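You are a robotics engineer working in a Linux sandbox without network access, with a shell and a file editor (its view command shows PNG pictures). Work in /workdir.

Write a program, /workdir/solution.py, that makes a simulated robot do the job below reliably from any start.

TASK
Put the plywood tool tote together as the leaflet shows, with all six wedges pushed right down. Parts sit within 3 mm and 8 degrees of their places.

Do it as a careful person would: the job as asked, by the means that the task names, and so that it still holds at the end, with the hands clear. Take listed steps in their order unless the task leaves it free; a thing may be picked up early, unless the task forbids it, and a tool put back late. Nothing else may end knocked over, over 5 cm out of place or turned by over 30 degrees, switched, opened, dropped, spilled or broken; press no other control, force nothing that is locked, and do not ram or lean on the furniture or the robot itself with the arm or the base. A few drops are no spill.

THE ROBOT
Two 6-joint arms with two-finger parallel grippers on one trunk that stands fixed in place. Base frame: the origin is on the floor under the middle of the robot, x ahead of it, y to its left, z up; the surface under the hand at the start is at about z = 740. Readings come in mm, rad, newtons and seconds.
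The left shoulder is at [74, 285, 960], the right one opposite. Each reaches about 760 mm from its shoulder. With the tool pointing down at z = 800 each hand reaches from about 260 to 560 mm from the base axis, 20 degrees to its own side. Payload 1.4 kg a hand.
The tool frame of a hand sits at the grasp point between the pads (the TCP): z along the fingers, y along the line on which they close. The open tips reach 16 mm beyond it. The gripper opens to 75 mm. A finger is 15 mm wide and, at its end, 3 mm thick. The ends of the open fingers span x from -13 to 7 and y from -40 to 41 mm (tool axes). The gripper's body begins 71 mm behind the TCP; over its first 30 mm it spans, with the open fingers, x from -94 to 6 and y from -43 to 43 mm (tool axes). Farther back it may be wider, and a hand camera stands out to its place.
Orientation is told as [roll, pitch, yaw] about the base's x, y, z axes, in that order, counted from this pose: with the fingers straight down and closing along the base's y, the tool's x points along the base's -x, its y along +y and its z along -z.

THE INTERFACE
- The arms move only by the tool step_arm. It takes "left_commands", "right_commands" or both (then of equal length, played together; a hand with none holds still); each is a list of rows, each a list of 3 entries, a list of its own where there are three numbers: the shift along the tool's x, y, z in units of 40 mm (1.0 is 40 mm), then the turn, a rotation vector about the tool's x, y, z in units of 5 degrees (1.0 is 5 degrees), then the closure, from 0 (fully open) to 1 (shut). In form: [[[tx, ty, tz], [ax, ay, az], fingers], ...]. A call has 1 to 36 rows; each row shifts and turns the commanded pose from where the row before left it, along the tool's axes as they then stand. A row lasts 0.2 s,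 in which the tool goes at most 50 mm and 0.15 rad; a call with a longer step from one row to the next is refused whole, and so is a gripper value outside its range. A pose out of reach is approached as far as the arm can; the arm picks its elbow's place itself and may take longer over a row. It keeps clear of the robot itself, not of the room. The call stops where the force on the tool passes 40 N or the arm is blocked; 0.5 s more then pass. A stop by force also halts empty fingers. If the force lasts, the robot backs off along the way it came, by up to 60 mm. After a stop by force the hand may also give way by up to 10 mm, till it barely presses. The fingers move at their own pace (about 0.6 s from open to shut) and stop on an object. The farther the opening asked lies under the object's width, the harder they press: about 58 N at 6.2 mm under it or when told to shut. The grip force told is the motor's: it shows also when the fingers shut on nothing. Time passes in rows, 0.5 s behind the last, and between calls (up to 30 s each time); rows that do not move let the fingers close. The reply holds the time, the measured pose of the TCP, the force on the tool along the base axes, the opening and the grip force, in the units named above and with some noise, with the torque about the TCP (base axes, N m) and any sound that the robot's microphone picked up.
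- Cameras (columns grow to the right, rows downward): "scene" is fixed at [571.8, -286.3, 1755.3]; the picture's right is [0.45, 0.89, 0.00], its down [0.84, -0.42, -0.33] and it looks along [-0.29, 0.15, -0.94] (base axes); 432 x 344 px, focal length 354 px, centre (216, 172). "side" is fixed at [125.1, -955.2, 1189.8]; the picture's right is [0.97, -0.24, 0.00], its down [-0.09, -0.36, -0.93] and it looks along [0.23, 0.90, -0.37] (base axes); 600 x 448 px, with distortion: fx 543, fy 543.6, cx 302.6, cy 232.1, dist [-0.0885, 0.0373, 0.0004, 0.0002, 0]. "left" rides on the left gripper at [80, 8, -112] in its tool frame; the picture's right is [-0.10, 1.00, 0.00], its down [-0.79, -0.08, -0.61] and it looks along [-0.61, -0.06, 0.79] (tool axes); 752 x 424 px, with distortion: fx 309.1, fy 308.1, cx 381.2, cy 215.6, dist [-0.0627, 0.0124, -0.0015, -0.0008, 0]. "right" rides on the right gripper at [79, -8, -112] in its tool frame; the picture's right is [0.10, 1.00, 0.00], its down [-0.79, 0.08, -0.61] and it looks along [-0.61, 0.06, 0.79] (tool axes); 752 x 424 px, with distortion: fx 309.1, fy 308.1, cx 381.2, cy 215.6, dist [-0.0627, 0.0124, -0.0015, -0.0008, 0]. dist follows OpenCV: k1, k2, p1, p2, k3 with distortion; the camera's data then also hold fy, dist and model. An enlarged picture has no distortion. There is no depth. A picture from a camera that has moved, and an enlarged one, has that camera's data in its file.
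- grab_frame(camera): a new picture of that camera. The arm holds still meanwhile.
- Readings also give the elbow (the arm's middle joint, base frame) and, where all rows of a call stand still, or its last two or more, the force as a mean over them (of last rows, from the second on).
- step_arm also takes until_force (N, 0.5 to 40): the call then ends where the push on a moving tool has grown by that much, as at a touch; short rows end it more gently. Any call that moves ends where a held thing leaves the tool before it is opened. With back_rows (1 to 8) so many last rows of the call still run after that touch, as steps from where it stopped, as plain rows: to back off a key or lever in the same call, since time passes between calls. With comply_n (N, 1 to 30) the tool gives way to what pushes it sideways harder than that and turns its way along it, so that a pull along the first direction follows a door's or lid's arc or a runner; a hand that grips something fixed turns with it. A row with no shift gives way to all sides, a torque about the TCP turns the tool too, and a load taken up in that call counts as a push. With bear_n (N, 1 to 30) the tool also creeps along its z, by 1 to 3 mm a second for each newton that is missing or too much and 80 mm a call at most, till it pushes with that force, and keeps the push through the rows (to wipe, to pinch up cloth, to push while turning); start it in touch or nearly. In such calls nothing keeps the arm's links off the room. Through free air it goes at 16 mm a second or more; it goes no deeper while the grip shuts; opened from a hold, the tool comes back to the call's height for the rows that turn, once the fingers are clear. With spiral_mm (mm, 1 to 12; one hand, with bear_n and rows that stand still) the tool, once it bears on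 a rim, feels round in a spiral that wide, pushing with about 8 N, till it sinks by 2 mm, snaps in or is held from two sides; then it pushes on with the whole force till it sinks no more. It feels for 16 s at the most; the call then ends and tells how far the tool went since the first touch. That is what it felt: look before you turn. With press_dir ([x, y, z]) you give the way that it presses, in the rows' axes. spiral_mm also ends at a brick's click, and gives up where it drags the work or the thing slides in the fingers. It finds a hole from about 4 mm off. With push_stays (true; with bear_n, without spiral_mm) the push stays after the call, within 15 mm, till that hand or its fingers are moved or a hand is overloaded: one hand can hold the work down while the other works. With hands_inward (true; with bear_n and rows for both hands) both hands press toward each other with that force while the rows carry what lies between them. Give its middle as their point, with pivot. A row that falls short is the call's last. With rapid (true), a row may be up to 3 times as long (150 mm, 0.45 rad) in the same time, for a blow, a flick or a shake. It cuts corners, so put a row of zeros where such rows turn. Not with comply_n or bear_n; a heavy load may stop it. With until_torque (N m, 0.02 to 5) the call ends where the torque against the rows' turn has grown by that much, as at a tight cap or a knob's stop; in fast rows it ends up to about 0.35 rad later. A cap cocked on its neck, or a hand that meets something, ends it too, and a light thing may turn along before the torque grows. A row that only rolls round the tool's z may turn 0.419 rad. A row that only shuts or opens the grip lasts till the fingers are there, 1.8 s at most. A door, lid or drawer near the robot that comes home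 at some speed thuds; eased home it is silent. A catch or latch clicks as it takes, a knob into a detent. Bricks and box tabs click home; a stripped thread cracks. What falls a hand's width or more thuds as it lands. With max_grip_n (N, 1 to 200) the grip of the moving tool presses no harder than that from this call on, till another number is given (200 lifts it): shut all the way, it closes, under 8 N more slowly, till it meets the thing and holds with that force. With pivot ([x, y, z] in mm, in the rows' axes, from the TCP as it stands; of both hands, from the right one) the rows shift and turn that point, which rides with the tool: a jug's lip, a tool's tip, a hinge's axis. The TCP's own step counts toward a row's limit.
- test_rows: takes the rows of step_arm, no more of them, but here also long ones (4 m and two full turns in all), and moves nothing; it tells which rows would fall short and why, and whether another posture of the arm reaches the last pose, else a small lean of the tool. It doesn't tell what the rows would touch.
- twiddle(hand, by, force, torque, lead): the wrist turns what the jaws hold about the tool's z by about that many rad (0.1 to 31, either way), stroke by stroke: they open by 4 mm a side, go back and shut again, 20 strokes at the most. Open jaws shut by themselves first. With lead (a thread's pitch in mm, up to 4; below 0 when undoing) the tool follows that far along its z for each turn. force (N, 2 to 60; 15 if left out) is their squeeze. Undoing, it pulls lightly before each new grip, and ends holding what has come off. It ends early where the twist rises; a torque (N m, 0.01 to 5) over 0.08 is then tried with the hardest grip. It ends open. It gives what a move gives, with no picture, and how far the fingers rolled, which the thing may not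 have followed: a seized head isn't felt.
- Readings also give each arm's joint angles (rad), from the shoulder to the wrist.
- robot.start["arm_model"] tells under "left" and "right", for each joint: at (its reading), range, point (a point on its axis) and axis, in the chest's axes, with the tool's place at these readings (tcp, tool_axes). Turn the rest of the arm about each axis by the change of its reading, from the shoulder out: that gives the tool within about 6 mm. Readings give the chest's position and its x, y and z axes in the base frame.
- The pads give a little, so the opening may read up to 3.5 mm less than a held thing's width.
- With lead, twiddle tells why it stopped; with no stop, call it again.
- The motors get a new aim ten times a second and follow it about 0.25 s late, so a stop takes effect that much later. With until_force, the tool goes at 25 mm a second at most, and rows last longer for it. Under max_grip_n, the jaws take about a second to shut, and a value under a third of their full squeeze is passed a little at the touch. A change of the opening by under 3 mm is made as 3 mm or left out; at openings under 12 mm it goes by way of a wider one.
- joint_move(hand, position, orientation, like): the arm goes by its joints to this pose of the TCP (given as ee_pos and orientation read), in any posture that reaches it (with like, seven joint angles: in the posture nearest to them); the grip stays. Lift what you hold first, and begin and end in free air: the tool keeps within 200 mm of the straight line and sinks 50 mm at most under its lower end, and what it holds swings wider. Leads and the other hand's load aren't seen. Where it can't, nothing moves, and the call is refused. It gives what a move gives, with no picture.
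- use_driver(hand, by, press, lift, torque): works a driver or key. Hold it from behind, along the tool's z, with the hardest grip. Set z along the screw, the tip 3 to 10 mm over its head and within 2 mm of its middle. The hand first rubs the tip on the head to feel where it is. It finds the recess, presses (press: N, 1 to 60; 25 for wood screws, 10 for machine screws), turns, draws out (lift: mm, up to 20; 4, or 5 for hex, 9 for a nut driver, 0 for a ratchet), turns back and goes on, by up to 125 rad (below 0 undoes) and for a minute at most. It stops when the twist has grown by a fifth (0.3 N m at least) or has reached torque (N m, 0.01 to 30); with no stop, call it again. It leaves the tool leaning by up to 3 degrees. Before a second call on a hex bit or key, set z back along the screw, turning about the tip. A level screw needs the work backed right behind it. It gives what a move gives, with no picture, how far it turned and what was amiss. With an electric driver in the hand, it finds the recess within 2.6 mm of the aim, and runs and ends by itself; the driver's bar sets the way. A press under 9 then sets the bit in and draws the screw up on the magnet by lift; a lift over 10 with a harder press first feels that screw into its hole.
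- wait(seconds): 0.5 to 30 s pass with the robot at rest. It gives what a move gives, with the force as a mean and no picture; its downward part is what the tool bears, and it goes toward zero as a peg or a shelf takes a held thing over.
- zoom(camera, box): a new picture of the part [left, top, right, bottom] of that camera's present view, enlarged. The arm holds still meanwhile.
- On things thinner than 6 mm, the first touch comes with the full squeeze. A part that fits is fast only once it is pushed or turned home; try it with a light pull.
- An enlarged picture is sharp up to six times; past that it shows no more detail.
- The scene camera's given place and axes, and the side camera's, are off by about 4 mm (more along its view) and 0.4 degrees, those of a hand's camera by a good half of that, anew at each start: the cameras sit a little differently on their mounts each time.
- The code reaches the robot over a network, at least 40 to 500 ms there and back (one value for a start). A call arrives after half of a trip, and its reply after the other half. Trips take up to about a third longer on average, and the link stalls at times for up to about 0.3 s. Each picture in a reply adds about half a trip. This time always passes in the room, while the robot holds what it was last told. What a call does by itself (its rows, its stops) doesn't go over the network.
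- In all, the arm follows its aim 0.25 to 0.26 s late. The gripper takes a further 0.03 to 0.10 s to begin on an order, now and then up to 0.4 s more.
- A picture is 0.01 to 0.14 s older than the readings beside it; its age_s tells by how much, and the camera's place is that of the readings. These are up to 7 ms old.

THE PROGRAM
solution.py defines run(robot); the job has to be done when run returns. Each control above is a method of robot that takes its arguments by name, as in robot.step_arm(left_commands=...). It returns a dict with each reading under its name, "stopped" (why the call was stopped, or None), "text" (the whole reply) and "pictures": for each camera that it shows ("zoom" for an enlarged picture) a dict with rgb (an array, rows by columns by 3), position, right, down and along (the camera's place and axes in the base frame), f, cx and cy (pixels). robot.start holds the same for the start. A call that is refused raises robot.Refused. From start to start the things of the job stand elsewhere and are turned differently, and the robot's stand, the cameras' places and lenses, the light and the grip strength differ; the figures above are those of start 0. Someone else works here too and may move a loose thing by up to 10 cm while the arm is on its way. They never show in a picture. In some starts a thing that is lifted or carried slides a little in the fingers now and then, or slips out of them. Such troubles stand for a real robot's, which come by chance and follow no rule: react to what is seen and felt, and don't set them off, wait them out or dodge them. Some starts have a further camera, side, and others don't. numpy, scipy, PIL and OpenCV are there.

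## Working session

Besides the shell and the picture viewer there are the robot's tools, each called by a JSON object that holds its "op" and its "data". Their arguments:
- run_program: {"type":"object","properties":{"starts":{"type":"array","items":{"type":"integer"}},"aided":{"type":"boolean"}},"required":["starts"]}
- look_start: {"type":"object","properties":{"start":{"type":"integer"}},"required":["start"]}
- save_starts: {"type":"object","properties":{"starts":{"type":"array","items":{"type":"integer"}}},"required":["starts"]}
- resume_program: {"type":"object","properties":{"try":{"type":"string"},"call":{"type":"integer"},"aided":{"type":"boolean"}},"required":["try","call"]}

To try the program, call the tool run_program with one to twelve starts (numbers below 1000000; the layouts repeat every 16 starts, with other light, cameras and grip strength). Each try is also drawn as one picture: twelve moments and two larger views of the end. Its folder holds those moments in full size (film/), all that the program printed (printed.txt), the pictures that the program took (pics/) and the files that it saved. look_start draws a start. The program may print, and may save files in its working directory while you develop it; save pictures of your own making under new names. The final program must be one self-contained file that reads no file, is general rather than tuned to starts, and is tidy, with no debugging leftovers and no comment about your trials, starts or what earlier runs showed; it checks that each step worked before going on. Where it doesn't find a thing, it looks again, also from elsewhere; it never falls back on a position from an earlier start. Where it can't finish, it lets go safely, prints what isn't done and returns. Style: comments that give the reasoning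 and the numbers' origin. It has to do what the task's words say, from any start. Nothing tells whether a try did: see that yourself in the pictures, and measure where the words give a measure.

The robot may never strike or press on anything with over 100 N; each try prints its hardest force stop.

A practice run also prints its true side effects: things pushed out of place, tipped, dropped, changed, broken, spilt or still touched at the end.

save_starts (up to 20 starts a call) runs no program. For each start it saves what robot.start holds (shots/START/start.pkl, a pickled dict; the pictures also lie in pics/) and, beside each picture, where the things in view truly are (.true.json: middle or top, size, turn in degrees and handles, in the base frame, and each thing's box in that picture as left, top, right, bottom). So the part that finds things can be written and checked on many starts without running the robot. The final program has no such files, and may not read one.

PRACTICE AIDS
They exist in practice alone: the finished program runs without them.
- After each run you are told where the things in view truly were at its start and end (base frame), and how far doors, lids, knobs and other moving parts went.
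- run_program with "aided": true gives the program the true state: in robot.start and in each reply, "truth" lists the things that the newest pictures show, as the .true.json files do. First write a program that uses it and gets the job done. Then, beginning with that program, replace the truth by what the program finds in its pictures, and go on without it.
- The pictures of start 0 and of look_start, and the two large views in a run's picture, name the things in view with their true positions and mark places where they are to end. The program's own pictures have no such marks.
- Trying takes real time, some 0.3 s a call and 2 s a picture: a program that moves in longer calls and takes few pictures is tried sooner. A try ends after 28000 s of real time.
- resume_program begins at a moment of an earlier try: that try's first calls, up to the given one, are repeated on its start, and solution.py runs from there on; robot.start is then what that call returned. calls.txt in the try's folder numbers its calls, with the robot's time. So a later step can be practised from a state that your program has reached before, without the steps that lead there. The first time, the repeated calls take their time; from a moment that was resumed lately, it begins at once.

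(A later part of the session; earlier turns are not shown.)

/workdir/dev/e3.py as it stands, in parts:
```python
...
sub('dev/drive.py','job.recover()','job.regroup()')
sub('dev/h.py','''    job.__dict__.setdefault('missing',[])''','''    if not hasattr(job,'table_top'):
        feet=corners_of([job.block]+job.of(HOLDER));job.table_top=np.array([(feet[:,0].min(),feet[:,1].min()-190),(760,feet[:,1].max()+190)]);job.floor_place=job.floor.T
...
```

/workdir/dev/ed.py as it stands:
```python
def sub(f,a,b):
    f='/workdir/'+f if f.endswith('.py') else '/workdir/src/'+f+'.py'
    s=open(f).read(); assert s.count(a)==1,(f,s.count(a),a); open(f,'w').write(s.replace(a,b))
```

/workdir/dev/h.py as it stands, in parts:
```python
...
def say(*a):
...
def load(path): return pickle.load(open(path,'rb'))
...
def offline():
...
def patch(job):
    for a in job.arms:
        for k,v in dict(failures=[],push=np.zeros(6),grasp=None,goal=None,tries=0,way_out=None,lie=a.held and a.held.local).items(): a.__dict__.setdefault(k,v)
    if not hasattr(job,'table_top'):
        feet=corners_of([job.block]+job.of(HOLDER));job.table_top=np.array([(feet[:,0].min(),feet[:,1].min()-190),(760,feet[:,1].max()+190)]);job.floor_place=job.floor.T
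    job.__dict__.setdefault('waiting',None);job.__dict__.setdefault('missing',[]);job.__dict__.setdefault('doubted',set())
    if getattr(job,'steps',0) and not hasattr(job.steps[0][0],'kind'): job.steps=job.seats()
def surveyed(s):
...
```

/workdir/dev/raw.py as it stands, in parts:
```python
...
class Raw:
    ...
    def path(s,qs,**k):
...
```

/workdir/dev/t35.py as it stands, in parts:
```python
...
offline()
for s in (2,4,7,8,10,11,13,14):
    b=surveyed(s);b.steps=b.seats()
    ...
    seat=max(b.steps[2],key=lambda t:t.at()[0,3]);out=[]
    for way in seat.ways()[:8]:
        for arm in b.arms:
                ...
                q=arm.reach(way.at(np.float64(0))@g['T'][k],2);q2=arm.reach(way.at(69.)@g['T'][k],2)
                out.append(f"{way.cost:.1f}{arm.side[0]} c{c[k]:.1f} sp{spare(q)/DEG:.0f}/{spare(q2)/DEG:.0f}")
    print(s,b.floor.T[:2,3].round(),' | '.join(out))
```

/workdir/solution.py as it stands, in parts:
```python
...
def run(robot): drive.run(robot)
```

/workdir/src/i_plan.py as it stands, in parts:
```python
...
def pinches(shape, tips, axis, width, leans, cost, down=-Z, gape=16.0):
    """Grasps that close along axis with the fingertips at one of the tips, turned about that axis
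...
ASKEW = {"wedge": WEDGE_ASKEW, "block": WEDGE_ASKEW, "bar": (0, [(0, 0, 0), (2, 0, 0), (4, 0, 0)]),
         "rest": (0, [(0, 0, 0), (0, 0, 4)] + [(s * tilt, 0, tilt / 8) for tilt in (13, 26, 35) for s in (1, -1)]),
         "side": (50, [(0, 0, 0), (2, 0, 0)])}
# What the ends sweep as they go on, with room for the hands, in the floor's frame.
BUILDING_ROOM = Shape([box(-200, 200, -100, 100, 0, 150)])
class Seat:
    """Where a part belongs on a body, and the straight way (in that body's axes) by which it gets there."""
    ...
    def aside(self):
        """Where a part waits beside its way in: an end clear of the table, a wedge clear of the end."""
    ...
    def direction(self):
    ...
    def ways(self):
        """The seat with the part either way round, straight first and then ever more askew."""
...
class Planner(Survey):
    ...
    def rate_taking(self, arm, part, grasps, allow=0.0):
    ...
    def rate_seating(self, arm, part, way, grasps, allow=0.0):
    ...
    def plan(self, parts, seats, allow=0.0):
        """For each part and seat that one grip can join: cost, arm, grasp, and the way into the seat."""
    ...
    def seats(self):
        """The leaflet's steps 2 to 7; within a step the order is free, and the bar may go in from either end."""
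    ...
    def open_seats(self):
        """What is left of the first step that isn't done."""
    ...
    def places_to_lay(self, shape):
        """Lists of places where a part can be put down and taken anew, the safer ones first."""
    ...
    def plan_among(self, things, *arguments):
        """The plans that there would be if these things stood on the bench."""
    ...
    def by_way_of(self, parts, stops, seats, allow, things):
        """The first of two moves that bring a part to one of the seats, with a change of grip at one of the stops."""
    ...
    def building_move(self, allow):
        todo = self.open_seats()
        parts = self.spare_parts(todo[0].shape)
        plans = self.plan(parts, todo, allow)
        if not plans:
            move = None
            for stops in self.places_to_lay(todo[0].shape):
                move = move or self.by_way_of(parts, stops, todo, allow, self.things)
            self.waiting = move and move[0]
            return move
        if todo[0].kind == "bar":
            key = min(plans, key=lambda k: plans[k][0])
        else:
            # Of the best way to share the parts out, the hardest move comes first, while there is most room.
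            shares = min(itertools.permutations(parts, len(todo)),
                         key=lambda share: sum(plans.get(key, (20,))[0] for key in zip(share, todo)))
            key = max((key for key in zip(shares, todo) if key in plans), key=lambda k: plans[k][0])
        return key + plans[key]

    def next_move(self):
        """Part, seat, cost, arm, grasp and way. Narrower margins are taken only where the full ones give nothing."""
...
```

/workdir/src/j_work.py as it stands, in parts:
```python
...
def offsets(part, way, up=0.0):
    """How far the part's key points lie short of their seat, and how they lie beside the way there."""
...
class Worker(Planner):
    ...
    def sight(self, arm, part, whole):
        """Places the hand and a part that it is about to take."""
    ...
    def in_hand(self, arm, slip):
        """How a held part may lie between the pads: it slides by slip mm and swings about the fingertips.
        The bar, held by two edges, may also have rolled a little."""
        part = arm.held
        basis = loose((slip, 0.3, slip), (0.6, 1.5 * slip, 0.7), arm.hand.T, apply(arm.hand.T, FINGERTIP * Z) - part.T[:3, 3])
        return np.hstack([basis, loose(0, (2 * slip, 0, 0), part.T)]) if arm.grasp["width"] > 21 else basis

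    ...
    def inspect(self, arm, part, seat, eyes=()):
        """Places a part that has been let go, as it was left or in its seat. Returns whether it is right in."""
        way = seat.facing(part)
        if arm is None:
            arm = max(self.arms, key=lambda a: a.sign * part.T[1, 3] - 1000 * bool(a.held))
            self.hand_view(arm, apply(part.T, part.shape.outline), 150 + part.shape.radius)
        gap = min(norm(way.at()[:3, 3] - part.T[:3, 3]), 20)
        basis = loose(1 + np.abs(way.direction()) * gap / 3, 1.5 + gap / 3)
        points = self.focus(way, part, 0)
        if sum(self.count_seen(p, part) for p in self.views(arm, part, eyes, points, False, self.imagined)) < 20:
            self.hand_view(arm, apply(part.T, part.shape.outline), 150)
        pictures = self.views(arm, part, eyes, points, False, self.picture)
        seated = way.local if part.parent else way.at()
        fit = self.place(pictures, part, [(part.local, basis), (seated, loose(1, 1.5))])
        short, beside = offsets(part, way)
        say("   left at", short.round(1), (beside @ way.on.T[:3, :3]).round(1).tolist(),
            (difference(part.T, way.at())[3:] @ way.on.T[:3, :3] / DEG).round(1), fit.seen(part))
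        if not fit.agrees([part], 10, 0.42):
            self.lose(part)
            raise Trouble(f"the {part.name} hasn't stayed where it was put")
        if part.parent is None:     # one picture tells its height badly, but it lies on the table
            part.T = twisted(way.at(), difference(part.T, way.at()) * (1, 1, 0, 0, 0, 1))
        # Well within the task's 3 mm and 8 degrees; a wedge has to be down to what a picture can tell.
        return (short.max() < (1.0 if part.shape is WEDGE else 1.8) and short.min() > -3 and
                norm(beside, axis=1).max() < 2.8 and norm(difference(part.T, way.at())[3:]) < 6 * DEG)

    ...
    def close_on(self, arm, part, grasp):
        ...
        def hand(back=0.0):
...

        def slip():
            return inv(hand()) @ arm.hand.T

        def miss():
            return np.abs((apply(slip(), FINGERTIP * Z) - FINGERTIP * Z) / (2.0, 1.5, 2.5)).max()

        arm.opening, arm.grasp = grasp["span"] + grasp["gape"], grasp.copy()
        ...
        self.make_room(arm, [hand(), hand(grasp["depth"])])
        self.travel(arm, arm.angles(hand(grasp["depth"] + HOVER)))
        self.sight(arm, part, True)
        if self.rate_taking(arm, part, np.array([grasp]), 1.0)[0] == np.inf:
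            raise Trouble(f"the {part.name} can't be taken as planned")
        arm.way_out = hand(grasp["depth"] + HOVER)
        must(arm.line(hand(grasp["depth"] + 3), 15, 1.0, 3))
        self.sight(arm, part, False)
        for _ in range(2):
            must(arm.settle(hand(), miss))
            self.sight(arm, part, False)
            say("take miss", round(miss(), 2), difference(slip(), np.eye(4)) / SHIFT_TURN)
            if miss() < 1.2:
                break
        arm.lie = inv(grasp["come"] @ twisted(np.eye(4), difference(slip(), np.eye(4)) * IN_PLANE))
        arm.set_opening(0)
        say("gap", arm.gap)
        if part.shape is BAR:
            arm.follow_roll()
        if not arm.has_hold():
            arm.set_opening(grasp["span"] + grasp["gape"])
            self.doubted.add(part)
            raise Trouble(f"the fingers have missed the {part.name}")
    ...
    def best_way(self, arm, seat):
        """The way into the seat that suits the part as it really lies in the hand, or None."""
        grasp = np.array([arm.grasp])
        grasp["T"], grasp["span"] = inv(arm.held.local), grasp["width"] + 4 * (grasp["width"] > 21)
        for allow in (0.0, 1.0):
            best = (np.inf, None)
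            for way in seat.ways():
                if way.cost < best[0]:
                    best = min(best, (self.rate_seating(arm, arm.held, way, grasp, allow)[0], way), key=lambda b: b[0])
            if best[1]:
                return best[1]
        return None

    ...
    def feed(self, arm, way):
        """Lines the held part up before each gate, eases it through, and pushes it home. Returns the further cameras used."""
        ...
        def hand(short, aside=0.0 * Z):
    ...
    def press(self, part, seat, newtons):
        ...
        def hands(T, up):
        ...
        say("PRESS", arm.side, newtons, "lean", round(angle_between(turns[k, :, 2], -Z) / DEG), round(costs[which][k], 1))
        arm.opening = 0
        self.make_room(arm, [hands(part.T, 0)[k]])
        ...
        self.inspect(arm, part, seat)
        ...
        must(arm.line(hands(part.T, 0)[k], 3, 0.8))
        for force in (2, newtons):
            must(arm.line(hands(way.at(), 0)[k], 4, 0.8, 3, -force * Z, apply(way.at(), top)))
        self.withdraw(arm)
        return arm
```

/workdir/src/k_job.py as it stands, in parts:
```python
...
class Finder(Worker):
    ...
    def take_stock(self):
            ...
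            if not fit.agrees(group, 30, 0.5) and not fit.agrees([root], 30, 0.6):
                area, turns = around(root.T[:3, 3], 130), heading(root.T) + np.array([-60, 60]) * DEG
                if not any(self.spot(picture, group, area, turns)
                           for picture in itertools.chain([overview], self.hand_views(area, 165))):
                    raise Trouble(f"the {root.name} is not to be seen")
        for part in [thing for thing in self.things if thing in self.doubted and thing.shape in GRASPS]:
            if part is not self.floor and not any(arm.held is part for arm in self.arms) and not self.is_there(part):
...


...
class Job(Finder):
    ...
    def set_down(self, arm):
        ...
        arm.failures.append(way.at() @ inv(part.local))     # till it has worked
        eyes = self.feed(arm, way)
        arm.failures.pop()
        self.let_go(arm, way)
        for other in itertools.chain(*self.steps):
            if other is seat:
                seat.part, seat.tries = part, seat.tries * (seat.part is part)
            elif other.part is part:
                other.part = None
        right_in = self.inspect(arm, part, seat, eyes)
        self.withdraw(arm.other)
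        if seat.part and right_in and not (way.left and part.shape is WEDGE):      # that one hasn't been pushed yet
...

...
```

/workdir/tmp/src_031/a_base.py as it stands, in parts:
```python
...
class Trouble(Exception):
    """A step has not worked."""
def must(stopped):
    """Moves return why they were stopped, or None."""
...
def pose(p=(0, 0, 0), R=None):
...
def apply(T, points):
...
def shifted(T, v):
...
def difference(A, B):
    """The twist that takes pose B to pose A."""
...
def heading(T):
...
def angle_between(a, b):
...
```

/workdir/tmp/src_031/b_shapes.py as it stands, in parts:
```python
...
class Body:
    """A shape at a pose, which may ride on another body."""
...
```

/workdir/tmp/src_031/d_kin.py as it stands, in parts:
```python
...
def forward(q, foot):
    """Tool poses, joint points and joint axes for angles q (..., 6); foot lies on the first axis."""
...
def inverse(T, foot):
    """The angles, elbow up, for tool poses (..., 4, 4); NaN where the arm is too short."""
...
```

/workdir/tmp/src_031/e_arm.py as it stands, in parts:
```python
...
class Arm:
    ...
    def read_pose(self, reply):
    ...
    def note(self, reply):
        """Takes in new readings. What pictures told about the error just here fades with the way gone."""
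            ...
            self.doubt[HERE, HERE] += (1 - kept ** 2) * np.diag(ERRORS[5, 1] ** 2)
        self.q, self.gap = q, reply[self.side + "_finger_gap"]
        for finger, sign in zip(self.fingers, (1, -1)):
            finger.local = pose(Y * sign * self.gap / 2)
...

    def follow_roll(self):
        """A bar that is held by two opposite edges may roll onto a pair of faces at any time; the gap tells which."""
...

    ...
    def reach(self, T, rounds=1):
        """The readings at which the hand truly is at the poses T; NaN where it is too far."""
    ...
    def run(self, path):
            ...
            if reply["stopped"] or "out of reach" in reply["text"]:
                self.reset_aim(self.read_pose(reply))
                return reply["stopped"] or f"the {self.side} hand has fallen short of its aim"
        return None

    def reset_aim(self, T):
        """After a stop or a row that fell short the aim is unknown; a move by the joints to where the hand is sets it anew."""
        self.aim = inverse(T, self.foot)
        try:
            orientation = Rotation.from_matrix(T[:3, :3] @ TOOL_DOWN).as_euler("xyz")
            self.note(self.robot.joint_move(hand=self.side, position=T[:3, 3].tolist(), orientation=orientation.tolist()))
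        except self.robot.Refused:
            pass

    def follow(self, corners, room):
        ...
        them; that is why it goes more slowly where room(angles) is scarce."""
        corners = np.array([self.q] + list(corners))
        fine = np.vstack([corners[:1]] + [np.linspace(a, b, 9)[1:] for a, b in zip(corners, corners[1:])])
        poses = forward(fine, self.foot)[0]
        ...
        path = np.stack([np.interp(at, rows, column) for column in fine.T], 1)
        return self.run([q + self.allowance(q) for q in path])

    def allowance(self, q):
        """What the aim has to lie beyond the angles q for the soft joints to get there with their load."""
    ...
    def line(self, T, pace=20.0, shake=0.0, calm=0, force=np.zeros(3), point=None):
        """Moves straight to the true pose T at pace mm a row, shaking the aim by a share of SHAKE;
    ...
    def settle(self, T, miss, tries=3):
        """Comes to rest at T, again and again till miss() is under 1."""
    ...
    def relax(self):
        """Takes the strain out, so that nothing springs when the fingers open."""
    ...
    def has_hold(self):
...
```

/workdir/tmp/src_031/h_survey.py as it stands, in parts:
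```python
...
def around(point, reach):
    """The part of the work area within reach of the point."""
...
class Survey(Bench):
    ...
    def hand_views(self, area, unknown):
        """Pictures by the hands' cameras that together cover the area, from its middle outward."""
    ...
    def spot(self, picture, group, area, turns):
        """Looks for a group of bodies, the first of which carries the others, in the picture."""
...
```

```bash
cd /workdir; python - <<'E'
import sys;sys.path.insert(0,'dev')
from ed import sub
sub('j_work','if arm.grasp["width"] > 21 else basis','if arm.holds_by_edges() else basis')
sub('j_work','grasp["width"] + 4 * (grasp["width"] > 21)','grasp["width"] + 4 * arm.holds_by_edges()')
sub('e_arm','''    def follow_roll(self):''','''    def holds_by_edges(self):
        return self.held.shape is BAR and self.grasp["width"] > 21

    def follow_roll(self):''')
sub('i_plan','''
         "rest": (0, [(0, 0, 0), (0, 0, 4)] + [(s * tilt, 0, tilt / 8) for tilt in (13, 26, 35) for s in (1, -1)]),
         "side": (50, [(0, 0, 0), (2, 0, 0)])}''','''
         "rest": (0, [(0, 0, 0), (0, 0, 4)] + [(s * tilt, 0, tilt / 8) for tilt in (13, 26, 35) for s in (1, -1)])}''')
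# opening first, and a check that the aim is still the robot's
sub('e_arm','''        corners = np.array([self.q] + list(corners))
        fine =''','''        if not self.held and self.gap > self.opening + 5:       # the robot keeps off its body with the fingers as a call finds them
            self.run([self.aim])
        if self.is_astray():
            self.reset_aim()
        corners = np.array([self.q] + list(corners))
        fine =''')
sub('e_arm','''        return self.run([q + self.allowance(q) for q in path])
''','''        stopped = self.run([q + self.allowance(q) for q in path])
        if not stopped and self.is_astray():
            self.reset_aim()
            return f"the {self.side} hand hasn't got to its aim"
        return stopped

    def is_astray(self):
        """In free air friction holds a joint back by under 2 degrees. A row that the robot bends round
        its own body is not always reported, but all later rows then start from another pose."""
        return np.abs(self.aim - self.q - self.allowance(self.q)).max() > 2.2 * DEG
''')
sub('e_arm','''                self.reset_aim(self.read_pose(reply))
''','''                self.reset_aim()
''')
sub('e_arm','''    def reset_aim(self, T):
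        """After a stop or a row that fell short the aim is unknown; a move by the joints to where the hand is sets it anew."""
        self.aim = inverse(T, self.foot)
        try:
            orientation = Rotation.from_matrix(T[:3, :3] @ TOOL_DOWN).as_euler("xyz")
            self.note(self.robot.joint_move(hand=self.side, position=T[:3, 3].tolist(), orientation=orientation.tolist()))
''','''    def reset_aim(self):
        """After a stop or a row that fell short the aim is unknown; a move by the joints to where the hand is sets it anew."""
        self.aim, self.bias, self.push = self.q, np.zeros(6), np.zeros(6)
        T = forward(self.q, self.foot)[0]
        orientation = Rotation.from_matrix(T[:3, :3] @ TOOL_DOWN).as_euler("xyz")
        try:
            self.note(self.robot.joint_move(hand=self.side, position=T[:3, 3].tolist(), orientation=orientation.tolist(), like=self.joints))
''')
sub('e_arm','''        self.q, self.gap = q, reply[self.side + "_finger_gap"]
''','''        self.q, self.gap, self.joints = q, reply[self.side + "_finger_gap"], list(reply[self.side + "_joint angles"])
''')
# narrow entry
sub('j_work','''        def slip():
            return inv(hand()) @ arm.hand.T

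        def miss():
            return np.abs((apply(slip(), FINGERTIP * Z) - FINGERTIP * Z) / (2.0, 1.5, 2.5)).max()
''','''        def slip():
            return inv(hand(back)) @ arm.hand.T

        def miss():
            return np.abs((apply(slip(), FINGERTIP * Z) - FINGERTIP * Z) / (2.0, 1.5, 2.5)).max()
''')
sub('j_work','''        for _ in range(2):
            must(arm.settle(hand(), miss))
            self.sight(arm, part, False)
            say("take miss", round(miss(), 2), difference(slip(), np.eye(4)) / SHIFT_TURN)
            if miss() < 1.2:
                break
''','''        for back in [grasp["depth"] + 3, 0] if grasp["gape"] < 10 else [0]:       # fingers that enter slots are lined up first
            for _ in range(2):
                must(arm.settle(hand(back), miss))
                self.sight(arm, part, False)
                say("take miss", round(miss(), 2), difference(slip(), np.eye(4)) / SHIFT_TURN)
                if miss() < 1.2:
                    break
''')
# way out follows what is seen
sub('j_work','''            short, beside = offsets(part, way)
            say("   at",''','''            short, beside = offsets(part, way)
            arm.way_out = shifted(arm.hand.T, way.aside() - max(way.depth + 18 - short.min(), 0) * way.direction())
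            say("   at",''')
sub('k_job','''        eyes = self.feed(arm, way)
        arm.failures.pop()
''','''        try:
            eyes = self.feed(arm, way)
            arm.failures.pop()
        except Trouble:
            # A part that is in its joint would drag the tote along if it were drawn out; it is let go and pressed home.
            if not (arm.has_hold() and way.depth and offsets(part, way)[0].min() < way.gates[-1] - 5):
                raise
            arm.relax()
            eyes = []
''')
sub('j_work','''        for force in (2, newtons):
            must(arm.line(hands(way.at(), 0)[k], 4, 0.8, 3, -force * Z, apply(way.at(), top)))
''','''        goal = way.at(max(offsets(part, way)[0].mean() - 15, 0))       # on a part that is stuck, each mm more adds 0.6 N
        for force in (2, newtons):
            must(arm.line(hands(goal, 0)[k], 4, 0.8, 3, -force * Z, apply(goal, top)))
''')
sub('k_job','''                area, turns = around(root.T[:3, 3], 130), heading(root.T) + np.array([-60, 60]) * DEG
                if not any(self.spot(picture, group, area, turns)
                           for picture in itertools.chain([overview], self.hand_views(area, 165))):
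                    raise Trouble(f"the {root.name} is not to be seen")
''','''                near, far = around(root.T[:3, 3], 130), around(root.T[:3, 3], 300)
                turns = heading(root.T) + np.array([-70, 70]) * DEG
                views = itertools.chain([(overview, near), (overview, far)], ((p, far) for p in self.hand_views(near, 165)))
                if not any(self.spot(picture, group, area, turns) for picture, area in views):
                    raise Trouble(f"the {root.name} is not to be seen")
''')
sub('dev/h.py','''        for k,v in dict(failures=[],''','''        for k,v in dict(joints=None,failures=[],''')
E
python - <<'E'
import pickle
s=pickle.load(open('/workdir/shots/0/start.pkl','rb'));print([k for k in s if 'joint' in k])
E
cd dev; sed -i 's/seat.ways()\[:8\]/seat.ways()/; s/(2,4,7,8,10,11,13,14)/range(16)/; s/f"{way.cost:.1f}{arm.side\[0\]} c/f"{arm.side[0]} w{g[k][1]:.0f} lean{angle_between((way.at()@g[k][0])[:3,2],-Z)\/DEG:.0f} t{take[k]:.1f} c/' t35.py; python t35.py
```

```text
['left_joint angles', 'right_joint angles']
0 [ 372. -174.] l w57 lean35 t0.1 c1.8 sp7/7 | r w57 lean5 t0.4 c0.3 sp34/28 | r w9 lean10 t0.1 c0.2 sp38/31
1 [400. -19.] l w57 lean25 t1.1 c0.6 sp23/18 | r w57 lean20 t0.2 c0.5 sp26/21 | l w9 lean30 t0.1 c0.8 sp21/16 | r w9 lean30 t0.1 c0.5 sp32/28
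2 [518.  44.] l w57 lean30 t0.9 c0.8 sp19/13 | l w57 lean30 t0.3 c0.8 sp19/13
3 [370.  36.] l w57 lean10 t0.6 c0.6 sp24/18 | r w57 lean10 t0.3 c0.9 sp19/12 | l w9 lean10 t0.1 c0.5 sp25/20 | r w9 lean10 t0.1 c0.8 sp20/15
4 [546.  39.] l w57 lean35 t1.6 c2.2 sp13/5
5 [393. 127.] l w57 lean5 t0.3 c0.3 sp30/25 | l w9 lean10 t0.1 c0.3 sp34/30 | r w9 lean40 t0.7 c1.7 sp15/9
6 [412. -66.] l w57 lean40 t0.4 c0.5 sp25/21 | r w57 lean10 t1.2 c0.9 sp20/14 | l w9 lean30 t0.1 c1.0 sp19/14 | r w9 lean30 t0.1 c0.6 sp29/25
7 [509.  54.] l w57 lean35 t0.5 c0.6 sp23/18 | l w9 lean40 t0.1 c2.3 sp12/5
8 [ 521. -186.] r w9 lean40 t0.1 c0.8 sp21/16
9 [458. 159.] l w9 lean10 t0.2 c2.1 sp11/6 | l w9 lean30 t0.1 c0.7 sp24/20
10 [530. -18.] l w57 lean40 t0.7 c1.4 sp16/10 | l w57 lean40 t1.5 c1.4 sp16/10 | r w9 lean40 t0.1 c2.1 sp12/4
11 [532.  34.] l w57 lean40 t1.7 c0.9 sp19/14
12 [353. -61.] l w57 lean30 t0.1 c0.4 sp28/24 | r w57 lean10 t0.3 c0.3 sp31/26 | l w9 lean30 t0.4 c0.6 sp28/24 | r w9 lean10 t0.1 c0.3 sp32/27
13 [492. -28.] l w57 lean40 t0.5 c0.7 sp22/17 | r w9 lean40 t0.1 c1.2 sp17/12
14 [528. 104.] 
15 [453.  -7.] l w57 lean35 t0.6 c0.5 sp26/22 | r w57 lean30 t0.1 c0.4 sp27/22 | l w9 lean40 t0.1 c0.8 sp22/18 | r w9 lean30 t0.1 c0.7 sp21/15
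```

```bash
cd /workdir/dev; cat > t36.py <<'E'
from h import *
offline()
for s in map(int,sys.argv[1:]):
    b=surveyed(s);b.steps=b.seats()
    ends=b.of(END);wed=b.of(WEDGE)
    for st,parts in ((b.steps[0],ends),(b.steps[1],wed)):
        for seat,p in zip(st,parts): p.parent=b.floor;p.local=seat.local;p.home=seat.local;seat.part=p
    for w in wed[4:]: b.things.remove(w)
    b.things.remove(b.bar)
    seat=max(b.steps[2],key=lambda t:t.at()[0,3]);print(s,b.floor.T[:2,3].round(),round(heading(b.floor.T)/DEG),[(p.T[:2,3].round(),round(heading(p.T)/DEG)) for p in b.of(SIDE)])
    g=pinches(SIDE, [(0, 0, 39)], X, 56.6, range(-60, 61, 5), lambda tip, lean: 1.2 + abs(lean) / 50, gape=5.5)
    way=seat.ways()[0]
    for arm in b.arms:
        c=b.rate_seating(arm,b.of(SIDE)[0],way,g,.6)
        for k in np.flatnonzero(np.isfinite(c)):
            H=way.at()@g['T'][k];q=arm.reach(H,2);gg=g[k:k+1].copy();g2=gg.copy();g2['T']=g2['come']=HALF_TURN@gg['T']
            print(' ',arm.side,'lean',round(angle_between(H[:3,2],-Z)/DEG),'c',c[k].round(1),(q/DEG).round(),'take',[b.rate_taking(arm,p,x,.6)[0].round(1) for p in b.of(SIDE) for x in (gg,g2)])
E
python t36.py 14 4 11
```

```text
14 [528. 104.] 79 [(array([529., 383.]), -8), (array([ 485., -303.]), 171)]
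  left lean 60 c 0.1 [-25.  40. 110. -30.  10.  -4.] take [np.float64(inf), np.float64(inf), np.float64(inf), np.float64(inf)]
  left lean 55 c 0.1 [-24.  40. 105. -20.   9.  -5.] take [np.float64(inf), np.float64(inf), np.float64(inf), np.float64(inf)]
  left lean 50 c 0.1 [-24.  40. 100. -10.   8.  -6.] take [np.float64(inf), np.float64(inf), np.float64(inf), np.float64(inf)]
  left lean 45 c 0.2 [-24.  42.  93.   0.   7.  -6.] take [np.float64(inf), np.float64(inf), np.float64(inf), np.float64(inf)]
  left lean 40 c 0.3 [-23.  44.  86.  11.   6.  -7.] take [np.float64(inf), np.float64(inf), np.float64(inf), np.float64(inf)]
  left lean 35 c 0.4 [-23.  47.  77.  21.   5.  -7.] take [np.float64(inf), np.float64(inf), np.float64(inf), np.float64(inf)]
  left lean 30 c 0.8 [-22.  52.  67.  31.   4.  -7.] take [np.float64(inf), np.float64(inf), np.float64(inf), np.float64(inf)]
  left lean 25 c 1.7 [-22.  57.  55.  43.   3.  -7.] take [np.float64(inf), np.float64(inf), np.float64(inf), np.float64(inf)]
4 [546.  39.] 95 [(array([531., 326.]), 0), (array([ 554., -352.]), -168)]
  left lean 60 c 0.2 [-32.  49.  90. -14.  30. -23.] take [np.float64(inf), np.float64(inf), np.float64(inf), np.float64(inf)]
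  left lean 55 c 0.3 [-31.  49.  84.  -4.  28. -25.] take [np.float64(inf), np.float64(inf), np.float64(inf), np.float64(inf)]
  left lean 50 c 0.4 [-31.  51.  78.   6.  25. -27.] take [np.float64(inf), np.float64(inf), np.float64(inf), np.float64(inf)]
  left lean 45 c 0.6 [-30.  53.  70.  16.  22. -28.] take [np.float64(inf), np.float64(inf), np.float64(inf), np.float64(inf)]
  left lean 40 c 1.0 [-29.  56.  61.  26.  19. -29.] take [np.float64(inf), np.float64(inf), np.float64(inf), np.float64(inf)]
  left lean 35 c 2.2 [-28.  61.  50.  37.  16. -30.] take [np.float64(1.6), np.float64(inf), np.float64(inf), np.float64(inf)]
  right lean 60 c 0.4 [ 39.  59.  72.  -7. -27.  19.] take [np.float64(inf), np.float64(inf), np.float64(inf), np.float64(1.1)]
  right lean 55 c 0.7 [ 38.  60.  65.   4. -25.  21.] take [np.float64(inf), np.float64(inf), np.float64(inf), np.float64(0.6)]
  right lean 50 c 1.2 [ 38.  63.  56.  15. -22.  23.] take [np.float64(inf), np.float64(inf), np.float64(inf), np.float64(0.5)]
11 [532.  34.] 96 [(array([479., 292.]), -4), (array([ 488., -372.]), -169)]
  left lean 60 c 0.2 [-35.  49.  90. -11.  35. -23.] take [np.float64(inf), np.float64(inf), np.float64(inf), np.float64(inf)]
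  left lean 55 c 0.3 [-34.  50.  85.  -1.  32. -25.] take [np.float64(inf), np.float64(inf), np.float64(inf), np.float64(inf)]
  left lean 50 c 0.4 [-33.  51.  78.   9.  29. -27.] take [np.float64(inf), np.float64(inf), np.float64(inf), np.float64(inf)]
  left lean 45 c 0.5 [-32.  53.  71.  18.  26. -28.] take [np.float64(inf), np.float64(inf), np.float64(inf), np.float64(inf)]
  left lean 40 c 0.9 [-31.  57.  62.  28.  23. -29.] take [np.float64(1.7), np.float64(inf), np.float64(inf), np.float64(inf)]
  left lean 35 c 2.0 [-30.  61.  51.  39.  20. -30.] take [np.float64(1.1), np.float64(inf), np.float64(inf), np.float64(inf)]
  right lean 60 c 0.3 [ 40.  55.  80.  -9. -28.  21.] take [np.float64(inf), np.float64(inf), np.float64(inf), np.float64(1.0)]
  right lean 55 c 0.4 [ 39.  56.  73.   1. -26.  23.] take [np.float64(inf), np.float64(inf), np.float64(inf), np.float64(0.4)]
  right lean 50 c 0.7 [ 39.  58.  65.  12. -24.  24.] take [np.float64(inf), np.float64(inf), np.float64(inf), np.float64(0.3)]
  right lean 45 c 1.3 [ 38.  61.  55.  23. -21.  26.] take [np.float64(inf), np.float64(inf), np.float64(inf), np.float64(0.2)]
```

```bash
cd /workdir; python - <<'E'
import sys;sys.path.insert(0,'dev')
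from ed import sub
sub('i_plan','range(-40, 41, 5), lambda tip, lean: 1.2','range(-55, 56, 5), lambda tip, lean: 1.2')
sub('i_plan','''        return [[Seat("holder", shape, holder, pose((0, HOLDER_SLOTS[shape], 9))) for holder in self.of(HOLDER)
                 if not any(panel.parent is holder for panel in self.of(shape))]]
''','''        return [[Seat("holder", shape, holder, pose((along * (shape.high[0] - 48), y, 9)))       # both ribs still hold it
                 for holder, y, along in itertools.product(self.of(HOLDER), HOLDER_SLOTS.values(), (0, -1, 1))
                 if not any(panel.parent is holder and abs(panel.local[1, 3] - y) < 20 for panel in self.things)]]
''')
E
cd dev; cat > t37.py <<'E'
from h import *
offline()
for s in map(int,sys.argv[1:]):
    b=surveyed(s);b.steps=b.seats()
    ends=b.of(END);wed=b.of(WEDGE)
    for st,parts in ((b.steps[0],ends),(b.steps[1],wed)):
        for seat,p in zip(st,parts): p.parent=b.floor;p.local=seat.local;p.home=seat.local;seat.part=p
    for w,x in zip(wed[4:],(-23,23)): w.parent=b.block;w.local=pose((x,0,28))
    if s in (2,4,7,8,10,11,13,14): b.things.remove(b.bar)
    out=[];t0=time.time()
    while b.open_seats()[0].kind in('side','divider') and len(out)<8:
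        try: part,seat,cost,arm,grasp,way=b.next_move()
        except Trouble as t: out.append(str(t));break
        out.append(f"{seat.kind[:4]}{seat.at()[:2,3].round()} {arm.side[0]} w{grasp['width']:.0f} l{angle_between((way.at()@grasp['T'])[:3,2],-Z)/DEG:.0f} c{cost:.1f}")
        part.parent=seat.on;part.local=way.local
        if seat.kind!='holder': seat.part=part;part.home=way.local
    print(s,round(time.time()-t0),' | '.join(out))
E
(python t37.py 14 4 11 2 0 1 3 5 > ../tmp/a.txt &  python t37.py 6 7 8 9 10 12 13 15 > ../tmp/b.txt; wait; cat ../tmp/a.txt ../tmp/b.txt)
```

```text
14 1 side[473. 115.] l w9 l10 c1.3 | no hand can bring a side to its place
4 1 side[601.  44.] r w57 l50 c3.8 | side[491.  34.] l w9 l30 c1.4 | divi[549.   6.] r w9 l40 c1.5 | divi[543.  72.] l w9 l40 c1.2
11 1 side[587.  40.] r w57 l50 c3.2 | side[476.  29.] l w9 l30 c1.3 | divi[535.   1.] r w9 l40 c1.4 | divi[528.  68.] l w9 l30 c1.2
2 1 side[573.  35.] l w57 l30 c2.8 | side[463.  52.] r w9 l30 c1.5 | divi[513.  11.] r w9 l40 c1.4 | divi[523.  77.] l w9 l30 c1.0
0 1 side[ 316. -178.] l w9 l30 c1.9 | side[ 427. -169.] r w9 l10 c0.8 | divi[ 369. -140.] r w9 l20 c2.1 | divi[ 374. -207.] r w9 l10 c0.6
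1 1 side[455. -25.] r w9 l30 c1.3 | side[345. -12.] l w9 l10 c0.9 | divi[404.  15.] l w9 l20 c0.8 | divi[396. -52.] r w9 l20 c0.8
3 1 side[424.  24.] l w9 l10 c1.1 | side[315.  47.] r w9 l10 c0.9 | divi[363.   3.] r w9 l10 c0.8 | divi[377.  68.] l w9 l10 c0.7
5 1 side[338. 120.] r w9 l30 c1.4 | side[448. 134.] l w9 l10 c0.8 | divi[397.  94.] r w9 l30 c1.3 | divi[389. 160.] l w9 l10 c0.7
6 1 side[467. -61.] r w9 l30 c1.3 | side[357. -71.] l w9 l30 c1.2 | divi[409. -33.] l w9 l30 c1.0 | divi[415. -99.] r w9 l20 c0.8
7 1 side[565.  57.] r w57 l50 c3.2 | side[454.  51.] l w9 l30 c1.2 | divi[511.  21.] r w9 l40 c1.4 | divi[508.  87.] l w9 l30 c1.0
8 1 side[ 467. -174.] r w9 l10 c1.1 | no hand can bring a side to its place
9 1 side[402. 159.] r w9 l40 c1.7 | side[513. 158.] l w9 l30 c1.4 | divi[457. 125.] r w9 l40 c2.1 | divi[458. 192.] l w9 l20 c0.8
10 1 side[585. -29.] r w9 l40 c3.0 | side[476.  -7.] l w9 l30 c1.7 | divi[537.  15.] l w9 l40 c1.2 | divi[524. -50.] r w9 l30 c1.2
12 1 side[298. -57.] l w9 l10 c0.9 | side[408. -64.] r w9 l10 c0.9 | divi[355. -28.] l w9 l20 c0.8 | divi[351. -94.] r w9 l10 c0.7
13 1 side[547. -34.] r w9 l40 c2.2 | side[437. -21.] l w9 l30 c1.3 | divi[496.   5.] l w9 l30 c1.1 | divi[488. -61.] r w9 l30 c1.0
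15 1 side[508.  -7.] r w9 l30 c1.5 | side[397.  -8.] l w9 l10 c1.1 | divi[452.  26.] l w9 l30 c0.9 | divi[453. -41.] r w9 l20 c0.8
```

```bash
cd /workdir/dev; cat > t38.py <<'E'
from h import *
offline()
for s in map(int,sys.argv[1:]):
    b=surveyed(s);b.steps=b.seats()
    ends=b.of(END);wed=b.of(WEDGE)
    for st,parts in ((b.steps[0],ends),(b.steps[1],wed)):
        for seat,p in zip(st,parts): p.parent=b.floor;p.local=seat.local;p.home=seat.local;seat.part=p
    for w,x in zip(wed[4:],(-23,23)): w.parent=b.block;w.local=pose((x,0,28))
    if s in (2,4,7,8,10,11,13,14): b.things.remove(b.bar)
    print(s,[(p.T[:2,3].round(),round(heading(p.T)/DEG)) for p in b.of(SIDE)])
    for allow in (0,.6):
        print(' allow',allow,[(k[0].T[:2,3].round(),k[1].at()[:2,3].round(),round(v[0],1),v[1].side,v[2]['width']) for k,v in b.plan(b.of(SIDE),b.steps[2],allow).items()])
    far=[max(b.steps[2],key=lambda t:t.at()[0,3])]
    for st in b.places_to_lay(SIDE)[0]:
        p=b.plan_among([t for t in b.things if t.shape is not SIDE],[Body('',SIDE,st.at())],far,.6)
        if p: print('  stop',st.at()[:2,3].round(),[(round(v[0],1),v[1].side,v[2]['width']) for v in p.values()],[(k[0].T[:2,3].round(),round(v[0],1),v[1].side) for k,v in b.plan(b.of(SIDE),[st],.6).items()])
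E
python t38.py 8 14 | sed 's/np.float64//g;s/array//g'
```

```text
8 [(([546., 219.]), -9), (([ 510., -474.]), 178)]
 allow 0 [(([ 510., -474.]), ([ 575., -199.]), (1.9), 'right', (9.0)), (([ 510., -474.]), ([ 467., -174.]), (1.1), 'right', (9.0))]
 allow 0.6 [(([ 510., -474.]), ([ 575., -199.]), (1.9), 'right', (9.0)), (([ 510., -474.]), ([ 467., -174.]), (1.1), 'right', (9.0))]
  stop [ 509. -529.] [((1.9), 'right', (9.0))] [(([ 510., -474.]), (1.0), 'right')]
  stop [ 582. -531.] [((2.0), 'right', (9.0))] [(([ 510., -474.]), (1.2), 'right')]
  stop [ 436. -527.] [((1.8), 'right', (9.0))] [(([ 510., -474.]), (0.8), 'right')]
14 [(([529., 383.]), -8), (([ 485., -303.]), 171)]
 allow 0 [(([529., 383.]), ([473., 115.]), (1.3), 'left', (9.0)), (([ 485., -303.]), ([473., 115.]), (1.8), 'right', (9.0))]
 allow 0.6 [(([529., 383.]), ([473., 115.]), (1.3), 'left', (9.0)), (([ 485., -303.]), ([473., 115.]), (1.8), 'right', (9.0))]
  stop [536. 437.] [((2.6), 'left', (56.6))] [(([529., 383.]), (0.9), 'left')]
  stop [464. 447.] [((2.4), 'left', (56.6))] [(([529., 383.]), (0.8), 'left')]
  stop [609. 428.] [((4.3), 'left', (56.6))] [(([529., 383.]), (1.1), 'left')]
```

```bash
cd /workdir; python - <<'E'
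import sys;sys.path.insert(0,'dev')
from ed import sub
sub('i_plan','''        if not plans:
            move = None
            for stops in self.places_to_lay(todo[0].shape):
                move = move or self.by_way_of(parts, stops, todo, allow, self.things)
            self.waiting = move and move[0]
            return move
''','''        # A change of grip comes first if without it a seat would get no part, or a part that is needed no seat.
        bare = [seat for seat in todo if not any((part, seat) in plans for part in parts)]
        idle = [part for part in parts if not any((part, seat) in plans for seat in todo)]
        if not plans or (len(parts) == len(todo) and (bare or idle)):
            move = None
            for stops in self.places_to_lay(todo[0].shape):
                move = move or self.by_way_of(idle or parts, stops, bare or todo, allow, self.things)
            self.waiting = move and move[0]
            if move or not plans:
                return move
''')
E
cd dev; python t37.py 8 14; cat > t39.py <<'E'
exec(open('t38.py').read().split("    print(s,")[0]+'''
    near=min(b.steps[2],key=lambda t:t.at()[0,3]);g=GRASPS[SIDE];arm=b.arms[0]
    for way in near.ways()[:1]:
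        c=b.rate_seating(arm,b.of(SIDE)[0],way,g,.6)
        for k in np.flatnonzero(np.isfinite(c)):
            H=way.at()@g['T'][k];q=arm.reach(H,2);print(g[k]['width'],round(angle_between(H[:3,2],-Z)/DEG),c[k].round(1),(q/DEG).round())
''')
E
python t39.py 8
```

```text
8 1 hold[554. 273.] l w9 l30 c0.9 | side[ 467. -174.] l w57 l45 c4.0 | side[ 575. -199.] r w9 l40 c1.9 | divi[ 528. -154.] l w9 l50 c2.3 | divi[ 513. -219.] r w9 l30 c0.9
14 2 hold[464. 447.] l w9 l20 c0.8 | side[582.  94.] l w57 l40 c2.4 | side[473. 115.] r w9 l40 c1.8 | divi[521.  72.] r w9 l50 c2.2 | divi[534. 137.] l w9 l30 c0.9
56.6 55 0.5 [-57.  56.  72.   5.  32. -34.]
56.6 50 0.7 [-56.  58.  64.  15.  29. -36.]
56.6 45 1.1 [-55.  61.  55.  25.  26. -38.]
```

```bash
cd /workdir; cat > dev/cfg.py <<'E'
OV='keep'
TROUBLES=6
E
df -h . | tail -1; du -sh runs; du -sh runs/031_start4
```

```text
/dev/vda        252G  7.3G   74G   9% /
5.8G	runs
514M	runs/031_start4
```

{"op": "run_program", "data": {"starts": [18,24,30,16]}}

```text
start 18: the program ran to its end; ended at 953 s after 563 calls; force stops 0; side effects: tote floor on the floor; tote end0 on the floor; tote side1 on the floor; tote end1 on the floor; tote wedge0 on the floor; tote wedge1 on the floor; picture: runs/033_start18/film.png
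truly, at the start (base frame, mm): tote floor middle [516.0, 42.0, 758.0], turned -99.0 degrees; handle bar middle [644.0, 66.0, 767.0], turned -91.0 degrees; tote end middle [517.0, 422.0, 824.0], turned 1.0 degrees; tote side middle [518.0, 367.0, 776.0], turned 1.0 degrees; tote divider middle [520.0, 312.0, 776.0], turned 1.0 degrees; tote end middle [514.0, -370.0, 824.0], turned -1.0 degrees; tote side middle [515.0, -315.0, 776.0], turned -1.0 degrees; tote divider middle [515.0, -260.0, 776.0], turned -1.0 degrees; wedge middle [370.0, 145.0, 770.0], turned -90.0 degrees; wedge middle [336.0, 127.0, 763.0], turned 123.0 degrees; wedge middle [370.0, 53.0, 770.0], turned -90.0 degrees; wedge middle [370.0, 7.0, 770.0], turned -90.0 degrees; wedge middle [404.0, -19.0, 763.0], turned -177.0 degrees; wedge middle [403.0, -108.0, 763.0], turned -58.0 degrees; wedge block middle [370.0, 30.0, 754.0], turned -90.0 degrees; right panel holder middle [515.0, -315.0, 752.0], turned -91.0 degrees
truly, at the end (base frame, mm): tote floor middle [169.0, -645.0, 79.0], turned -82.0 degrees; handle bar middle [541.0, -540.0, 748.0], turned -165.0 degrees; tote end middle [99.0, -548.0, 80.0], turned -84.0 degrees; tote side middle [124.0, -651.0, 135.0], turned -83.0 degrees; tote divider middle [520.0, 312.0, 776.0], turned 1.0 degrees; tote end middle [127.0, -756.0, 80.0], turned -84.0 degrees; tote side middle [91.0, -653.0, 17.0], turned 94.0 degrees; tote divider middle [471.0, -403.0, 776.0], turned 15.0 degrees; wedge middle [46.0, -465.0, 6.0], turned 88.0 degrees; wedge middle [109.0, -512.0, 6.0], turned 105.0 degrees; wedge middle [34.0, -784.0, 8.0], turned -146.0 degrees; wedge middle [358.0, 6.0, 770.0], turned -91.0 degrees; wedge middle [114.0, -811.0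, 6.0], turned -127.0 degrees; wedge middle [358.0, -40.0, 770.0], turned -91.0 degrees
Hitch: the side doesn't go in.
Hitch: the right hand can't reach [454.  47. 851.].
Hitch: the right hand hasn't got to its aim.
Hitch: the right hand hasn't got to its aim.
Hitch: the right hand hasn't got to its aim.
Hitch: stopped in row 8 (right hand): the held thing left the tool; the commanded pose is now the measured one.
Not done: side, divider, divider, bar, wedge, wedge.

start 24: the program ran to its end; ended at 595 s after 420 calls; force stops 0; side effects: none; picture: runs/033_start24/film.png
truly, at the start (base frame, mm): tote floor middle [520.0, -188.0, 758.0], turned 77.0 degrees; handle bar middle [651.0, -169.0, 767.0], turned -89.0 degrees; tote end middle [553.0, 271.0, 824.0], turned -8.0 degrees; tote side middle [545.0, 217.0, 776.0], turned -8.0 degrees; tote divider middle [537.0, 163.0, 776.0], turned -8.0 degrees; tote end middle [509.0, -530.0, 824.0], turned -2.0 degrees; tote side middle [511.0, -475.0, 776.0], turned -2.0 degrees; tote divider middle [513.0, -420.0, 776.0], turned -2.0 degrees; wedge middle [426.0, 56.0, 746.0], turned 80.0 degrees; wedge middle [392.0, -44.0, 770.0], turned -92.0 degrees; wedge middle [391.0, -90.0, 770.0], turned -92.0 degrees; wedge middle [389.0, -136.0, 770.0], turned -92.0 degrees; wedge middle [388.0, -182.0, 770.0], turned -92.0 degrees; wedge middle [387.0, -228.0, 770.0], turned -92.0 degrees; wedge block middle [390.0, -113.0, 754.0], turned -92.0 degrees; left panel holder middle [545.0, 217.0, 752.0], turned -98.0 degrees
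truly, at the end (base frame, mm): tote floor middle [513.0, -184.0, 758.0], turned 79.0 degrees; handle bar middle [507.0, -663.0, 748.0], turned -158.0 degrees; tote end middle [532.0, -82.0, 815.0], turned -11.0 degrees; tote side middle [545.0, 217.0, 776.0], turned -8.0 degrees; tote divider middle [537.0, 163.0, 776.0], turned -8.0 degrees; tote end middle [492.0, -288.0, 815.0], turned -11.0 degrees; tote side middle [457.0, -174.0, 803.0], turned 79.0 degrees; tote divider middle [513.0, -420.0, 776.0], turned -2.0 degrees; wedge middle [564.0, -76.0, 778.0], turned 79.0 degrees; wedge middle [505.0, -64.0, 778.0], turned -101.0 degrees; wedge middle [519.0, -304.0, 778.0], turned 79.0 degrees; wedge middle [385.0, -131.0, 770.0], turned -90.0 degrees; wedge middle [385.0, -177.0, 770.0], turned -90.0 degrees; wedge middle [460.0, -293.0, 778.0], turned 79.0 degrees
Hitch: no hand can bring a side to its place.
Hitch: no hand can bring a side to its place.
Hitch: no hand can bring a side to its place.
Hitch: no hand can bring a side to its place.
Hitch: no hand can bring a side to its place.
Hitch: no hand can bring a side to its place.
Not done: side, divider, divider, bar, wedge, wedge.

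start 30: the program ran to its end; ended at 181 s after 126 calls; force stops 0; side effects: none; picture: runs/033_start30/film.png
truly, at the start (base frame, mm): tote floor middle [526.0, 107.0, 758.0], turned 79.0 degrees; handle bar middle [654.0, 64.0, 767.0], turned -88.0 degrees; tote end middle [533.0, 439.0, 824.0], turned -7.0 degrees; tote side middle [526.0, 385.0, 776.0], turned -7.0 degrees; tote divider middle [519.0, 330.0, 776.0], turned -7.0 degrees; tote end middle [476.0, -355.0, 824.0], turned -9.0 degrees; tote side middle [485.0, -301.0, 776.0], turned -9.0 degrees; tote divider middle [494.0, -247.0, 776.0], turned -9.0 degrees; wedge middle [376.0, 181.0, 763.0], turned -106.0 degrees; wedge middle [368.0, 98.0, 770.0], turned -94.0 degrees; wedge middle [365.0, 52.0, 770.0], turned -94.0 degrees; wedge middle [414.0, 20.0, 748.0], turned 77.0 degrees; wedge middle [359.0, -40.0, 770.0], turned -94.0 degrees; wedge middle [356.0, -86.0, 770.0], turned -94.0 degrees; wedge block middle [364.0, 29.0, 754.0], turned -94.0 degrees; left panel holder middle [526.0, 385.0, 752.0], turned -97.0 degrees
truly, at the end (base frame, mm): tote floor middle [526.0, 107.0, 758.0], turned 79.0 degrees; handle bar middle [654.0, 64.0, 767.0], turned -88.0 degrees; tote end middle [533.0, 439.0, 824.0], turned -7.0 degrees; tote side middle [526.0, 385.0, 776.0], turned -7.0 degrees; tote divider middle [519.0, 330.0, 776.0], turned -7.0 degrees; tote end middle [476.0, -355.0, 824.0], turned -9.0 degrees; tote side middle [485.0, -301.0, 776.0], turned -9.0 degrees; tote divider middle [494.0, -247.0, 776.0], turned -9.0 degrees; wedge middle [369.0, 144.0, 770.0], turned -94.0 degrees; wedge middle [367.0, 98.0, 770.0], turned -93.0 degrees; wedge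 middle [364.0, 52.0, 770.0], turned -93.0 degrees; wedge middle [473.0, -560.0, 748.0], turned -46.0 degrees; wedge middle [358.0, -40.0, 770.0], turned -94.0 degrees; wedge middle [356.0, -86.0, 770.0], turned -94.0 degrees
Hitch: stopped in row 5 (right hand): the arm was blocked; the commanded pose is now the measured one.
Hitch: the right hand hasn't got to its aim.
Hitch: the right hand hasn't got to its aim.
Hitch: the right hand hasn't got to its aim.
Hitch: the right hand hasn't got to its aim.
Hitch: the right hand hasn't got to its aim.
Not done: end, end, wedge, wedge, wedge, wedge, side, side, divider, divider, bar, wedge, wedge.

start 16: the program ran to its end; ended at 1084 s after 754 calls; force stops 0; side effects: none; picture: runs/033_start16/film.png
truly, at the start (base frame, mm): tote floor middle [372.0, -170.0, 758.0], turned -85.0 degrees; handle bar middle [495.0, -148.0, 767.0], turned -97.0 degrees; tote end middle [362.0, 258.0, 824.0], turned -12.0 degrees; tote side middle [350.0, 205.0, 776.0], turned -12.0 degrees; tote divider middle [338.0, 151.0, 776.0], turned -12.0 degrees; tote end middle [379.0, -508.0, 824.0], turned -9.0 degrees; tote side middle [387.0, -454.0, 776.0], turned -9.0 degrees; tote divider middle [396.0, -399.0, 776.0], turned -9.0 degrees; wedge middle [187.0, 28.0, 763.0], turned -118.0 degrees; wedge middle [252.0, -7.0, 763.0], turned -114.0 degrees; wedge middle [188.0, -106.0, 763.0], turned 28.0 degrees; wedge middle [220.0, -143.0, 770.0], turned -90.0 degrees; wedge middle [276.0, -216.0, 746.0], turned -10.0 degrees; wedge middle [220.0, -235.0, 770.0], turned -90.0 degrees; wedge block middle [220.0, -120.0, 754.0], turned -90.0 degrees; left panel holder middle [350.0, 205.0, 752.0], turned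 -102.0 degrees
truly, at the end (base frame, mm): tote floor middle [367.0, -170.0, 758.0], turned -86.0 degrees; handle bar middle [366.0, -167.0, 866.0], turned -86.0 degrees; tote end middle [359.0, -65.0, 815.0], turned 4.0 degrees; tote side middle [311.0, -174.0, 803.0], turned -86.0 degrees; tote divider middle [364.0, -136.0, 803.0], turned 4.0 degrees; tote end middle [374.0, -274.0, 815.0], turned 4.0 degrees; tote side middle [422.0, -166.0, 803.0], turned 94.0 degrees; tote divider middle [369.0, -204.0, 803.0], turned 4.0 degrees; wedge middle [329.0, -56.0, 778.0], turned -86.0 degrees; wedge middle [405.0, -284.0, 778.0], turned 94.0 degrees; wedge middle [388.0, -52.0, 778.0], turned 94.0 degrees; wedge middle [345.0, -288.0, 778.0], turned 94.0 degrees; wedge middle [374.0, -283.0, 876.0], turned 93.0 degrees; wedge middle [358.0, -52.0, 876.0], turned -87.0 degrees
Hitch: the left hand has fallen short of its aim.
Hitch: the left hand hasn't got to its aim.
The tote is together and all six wedges are down.
```

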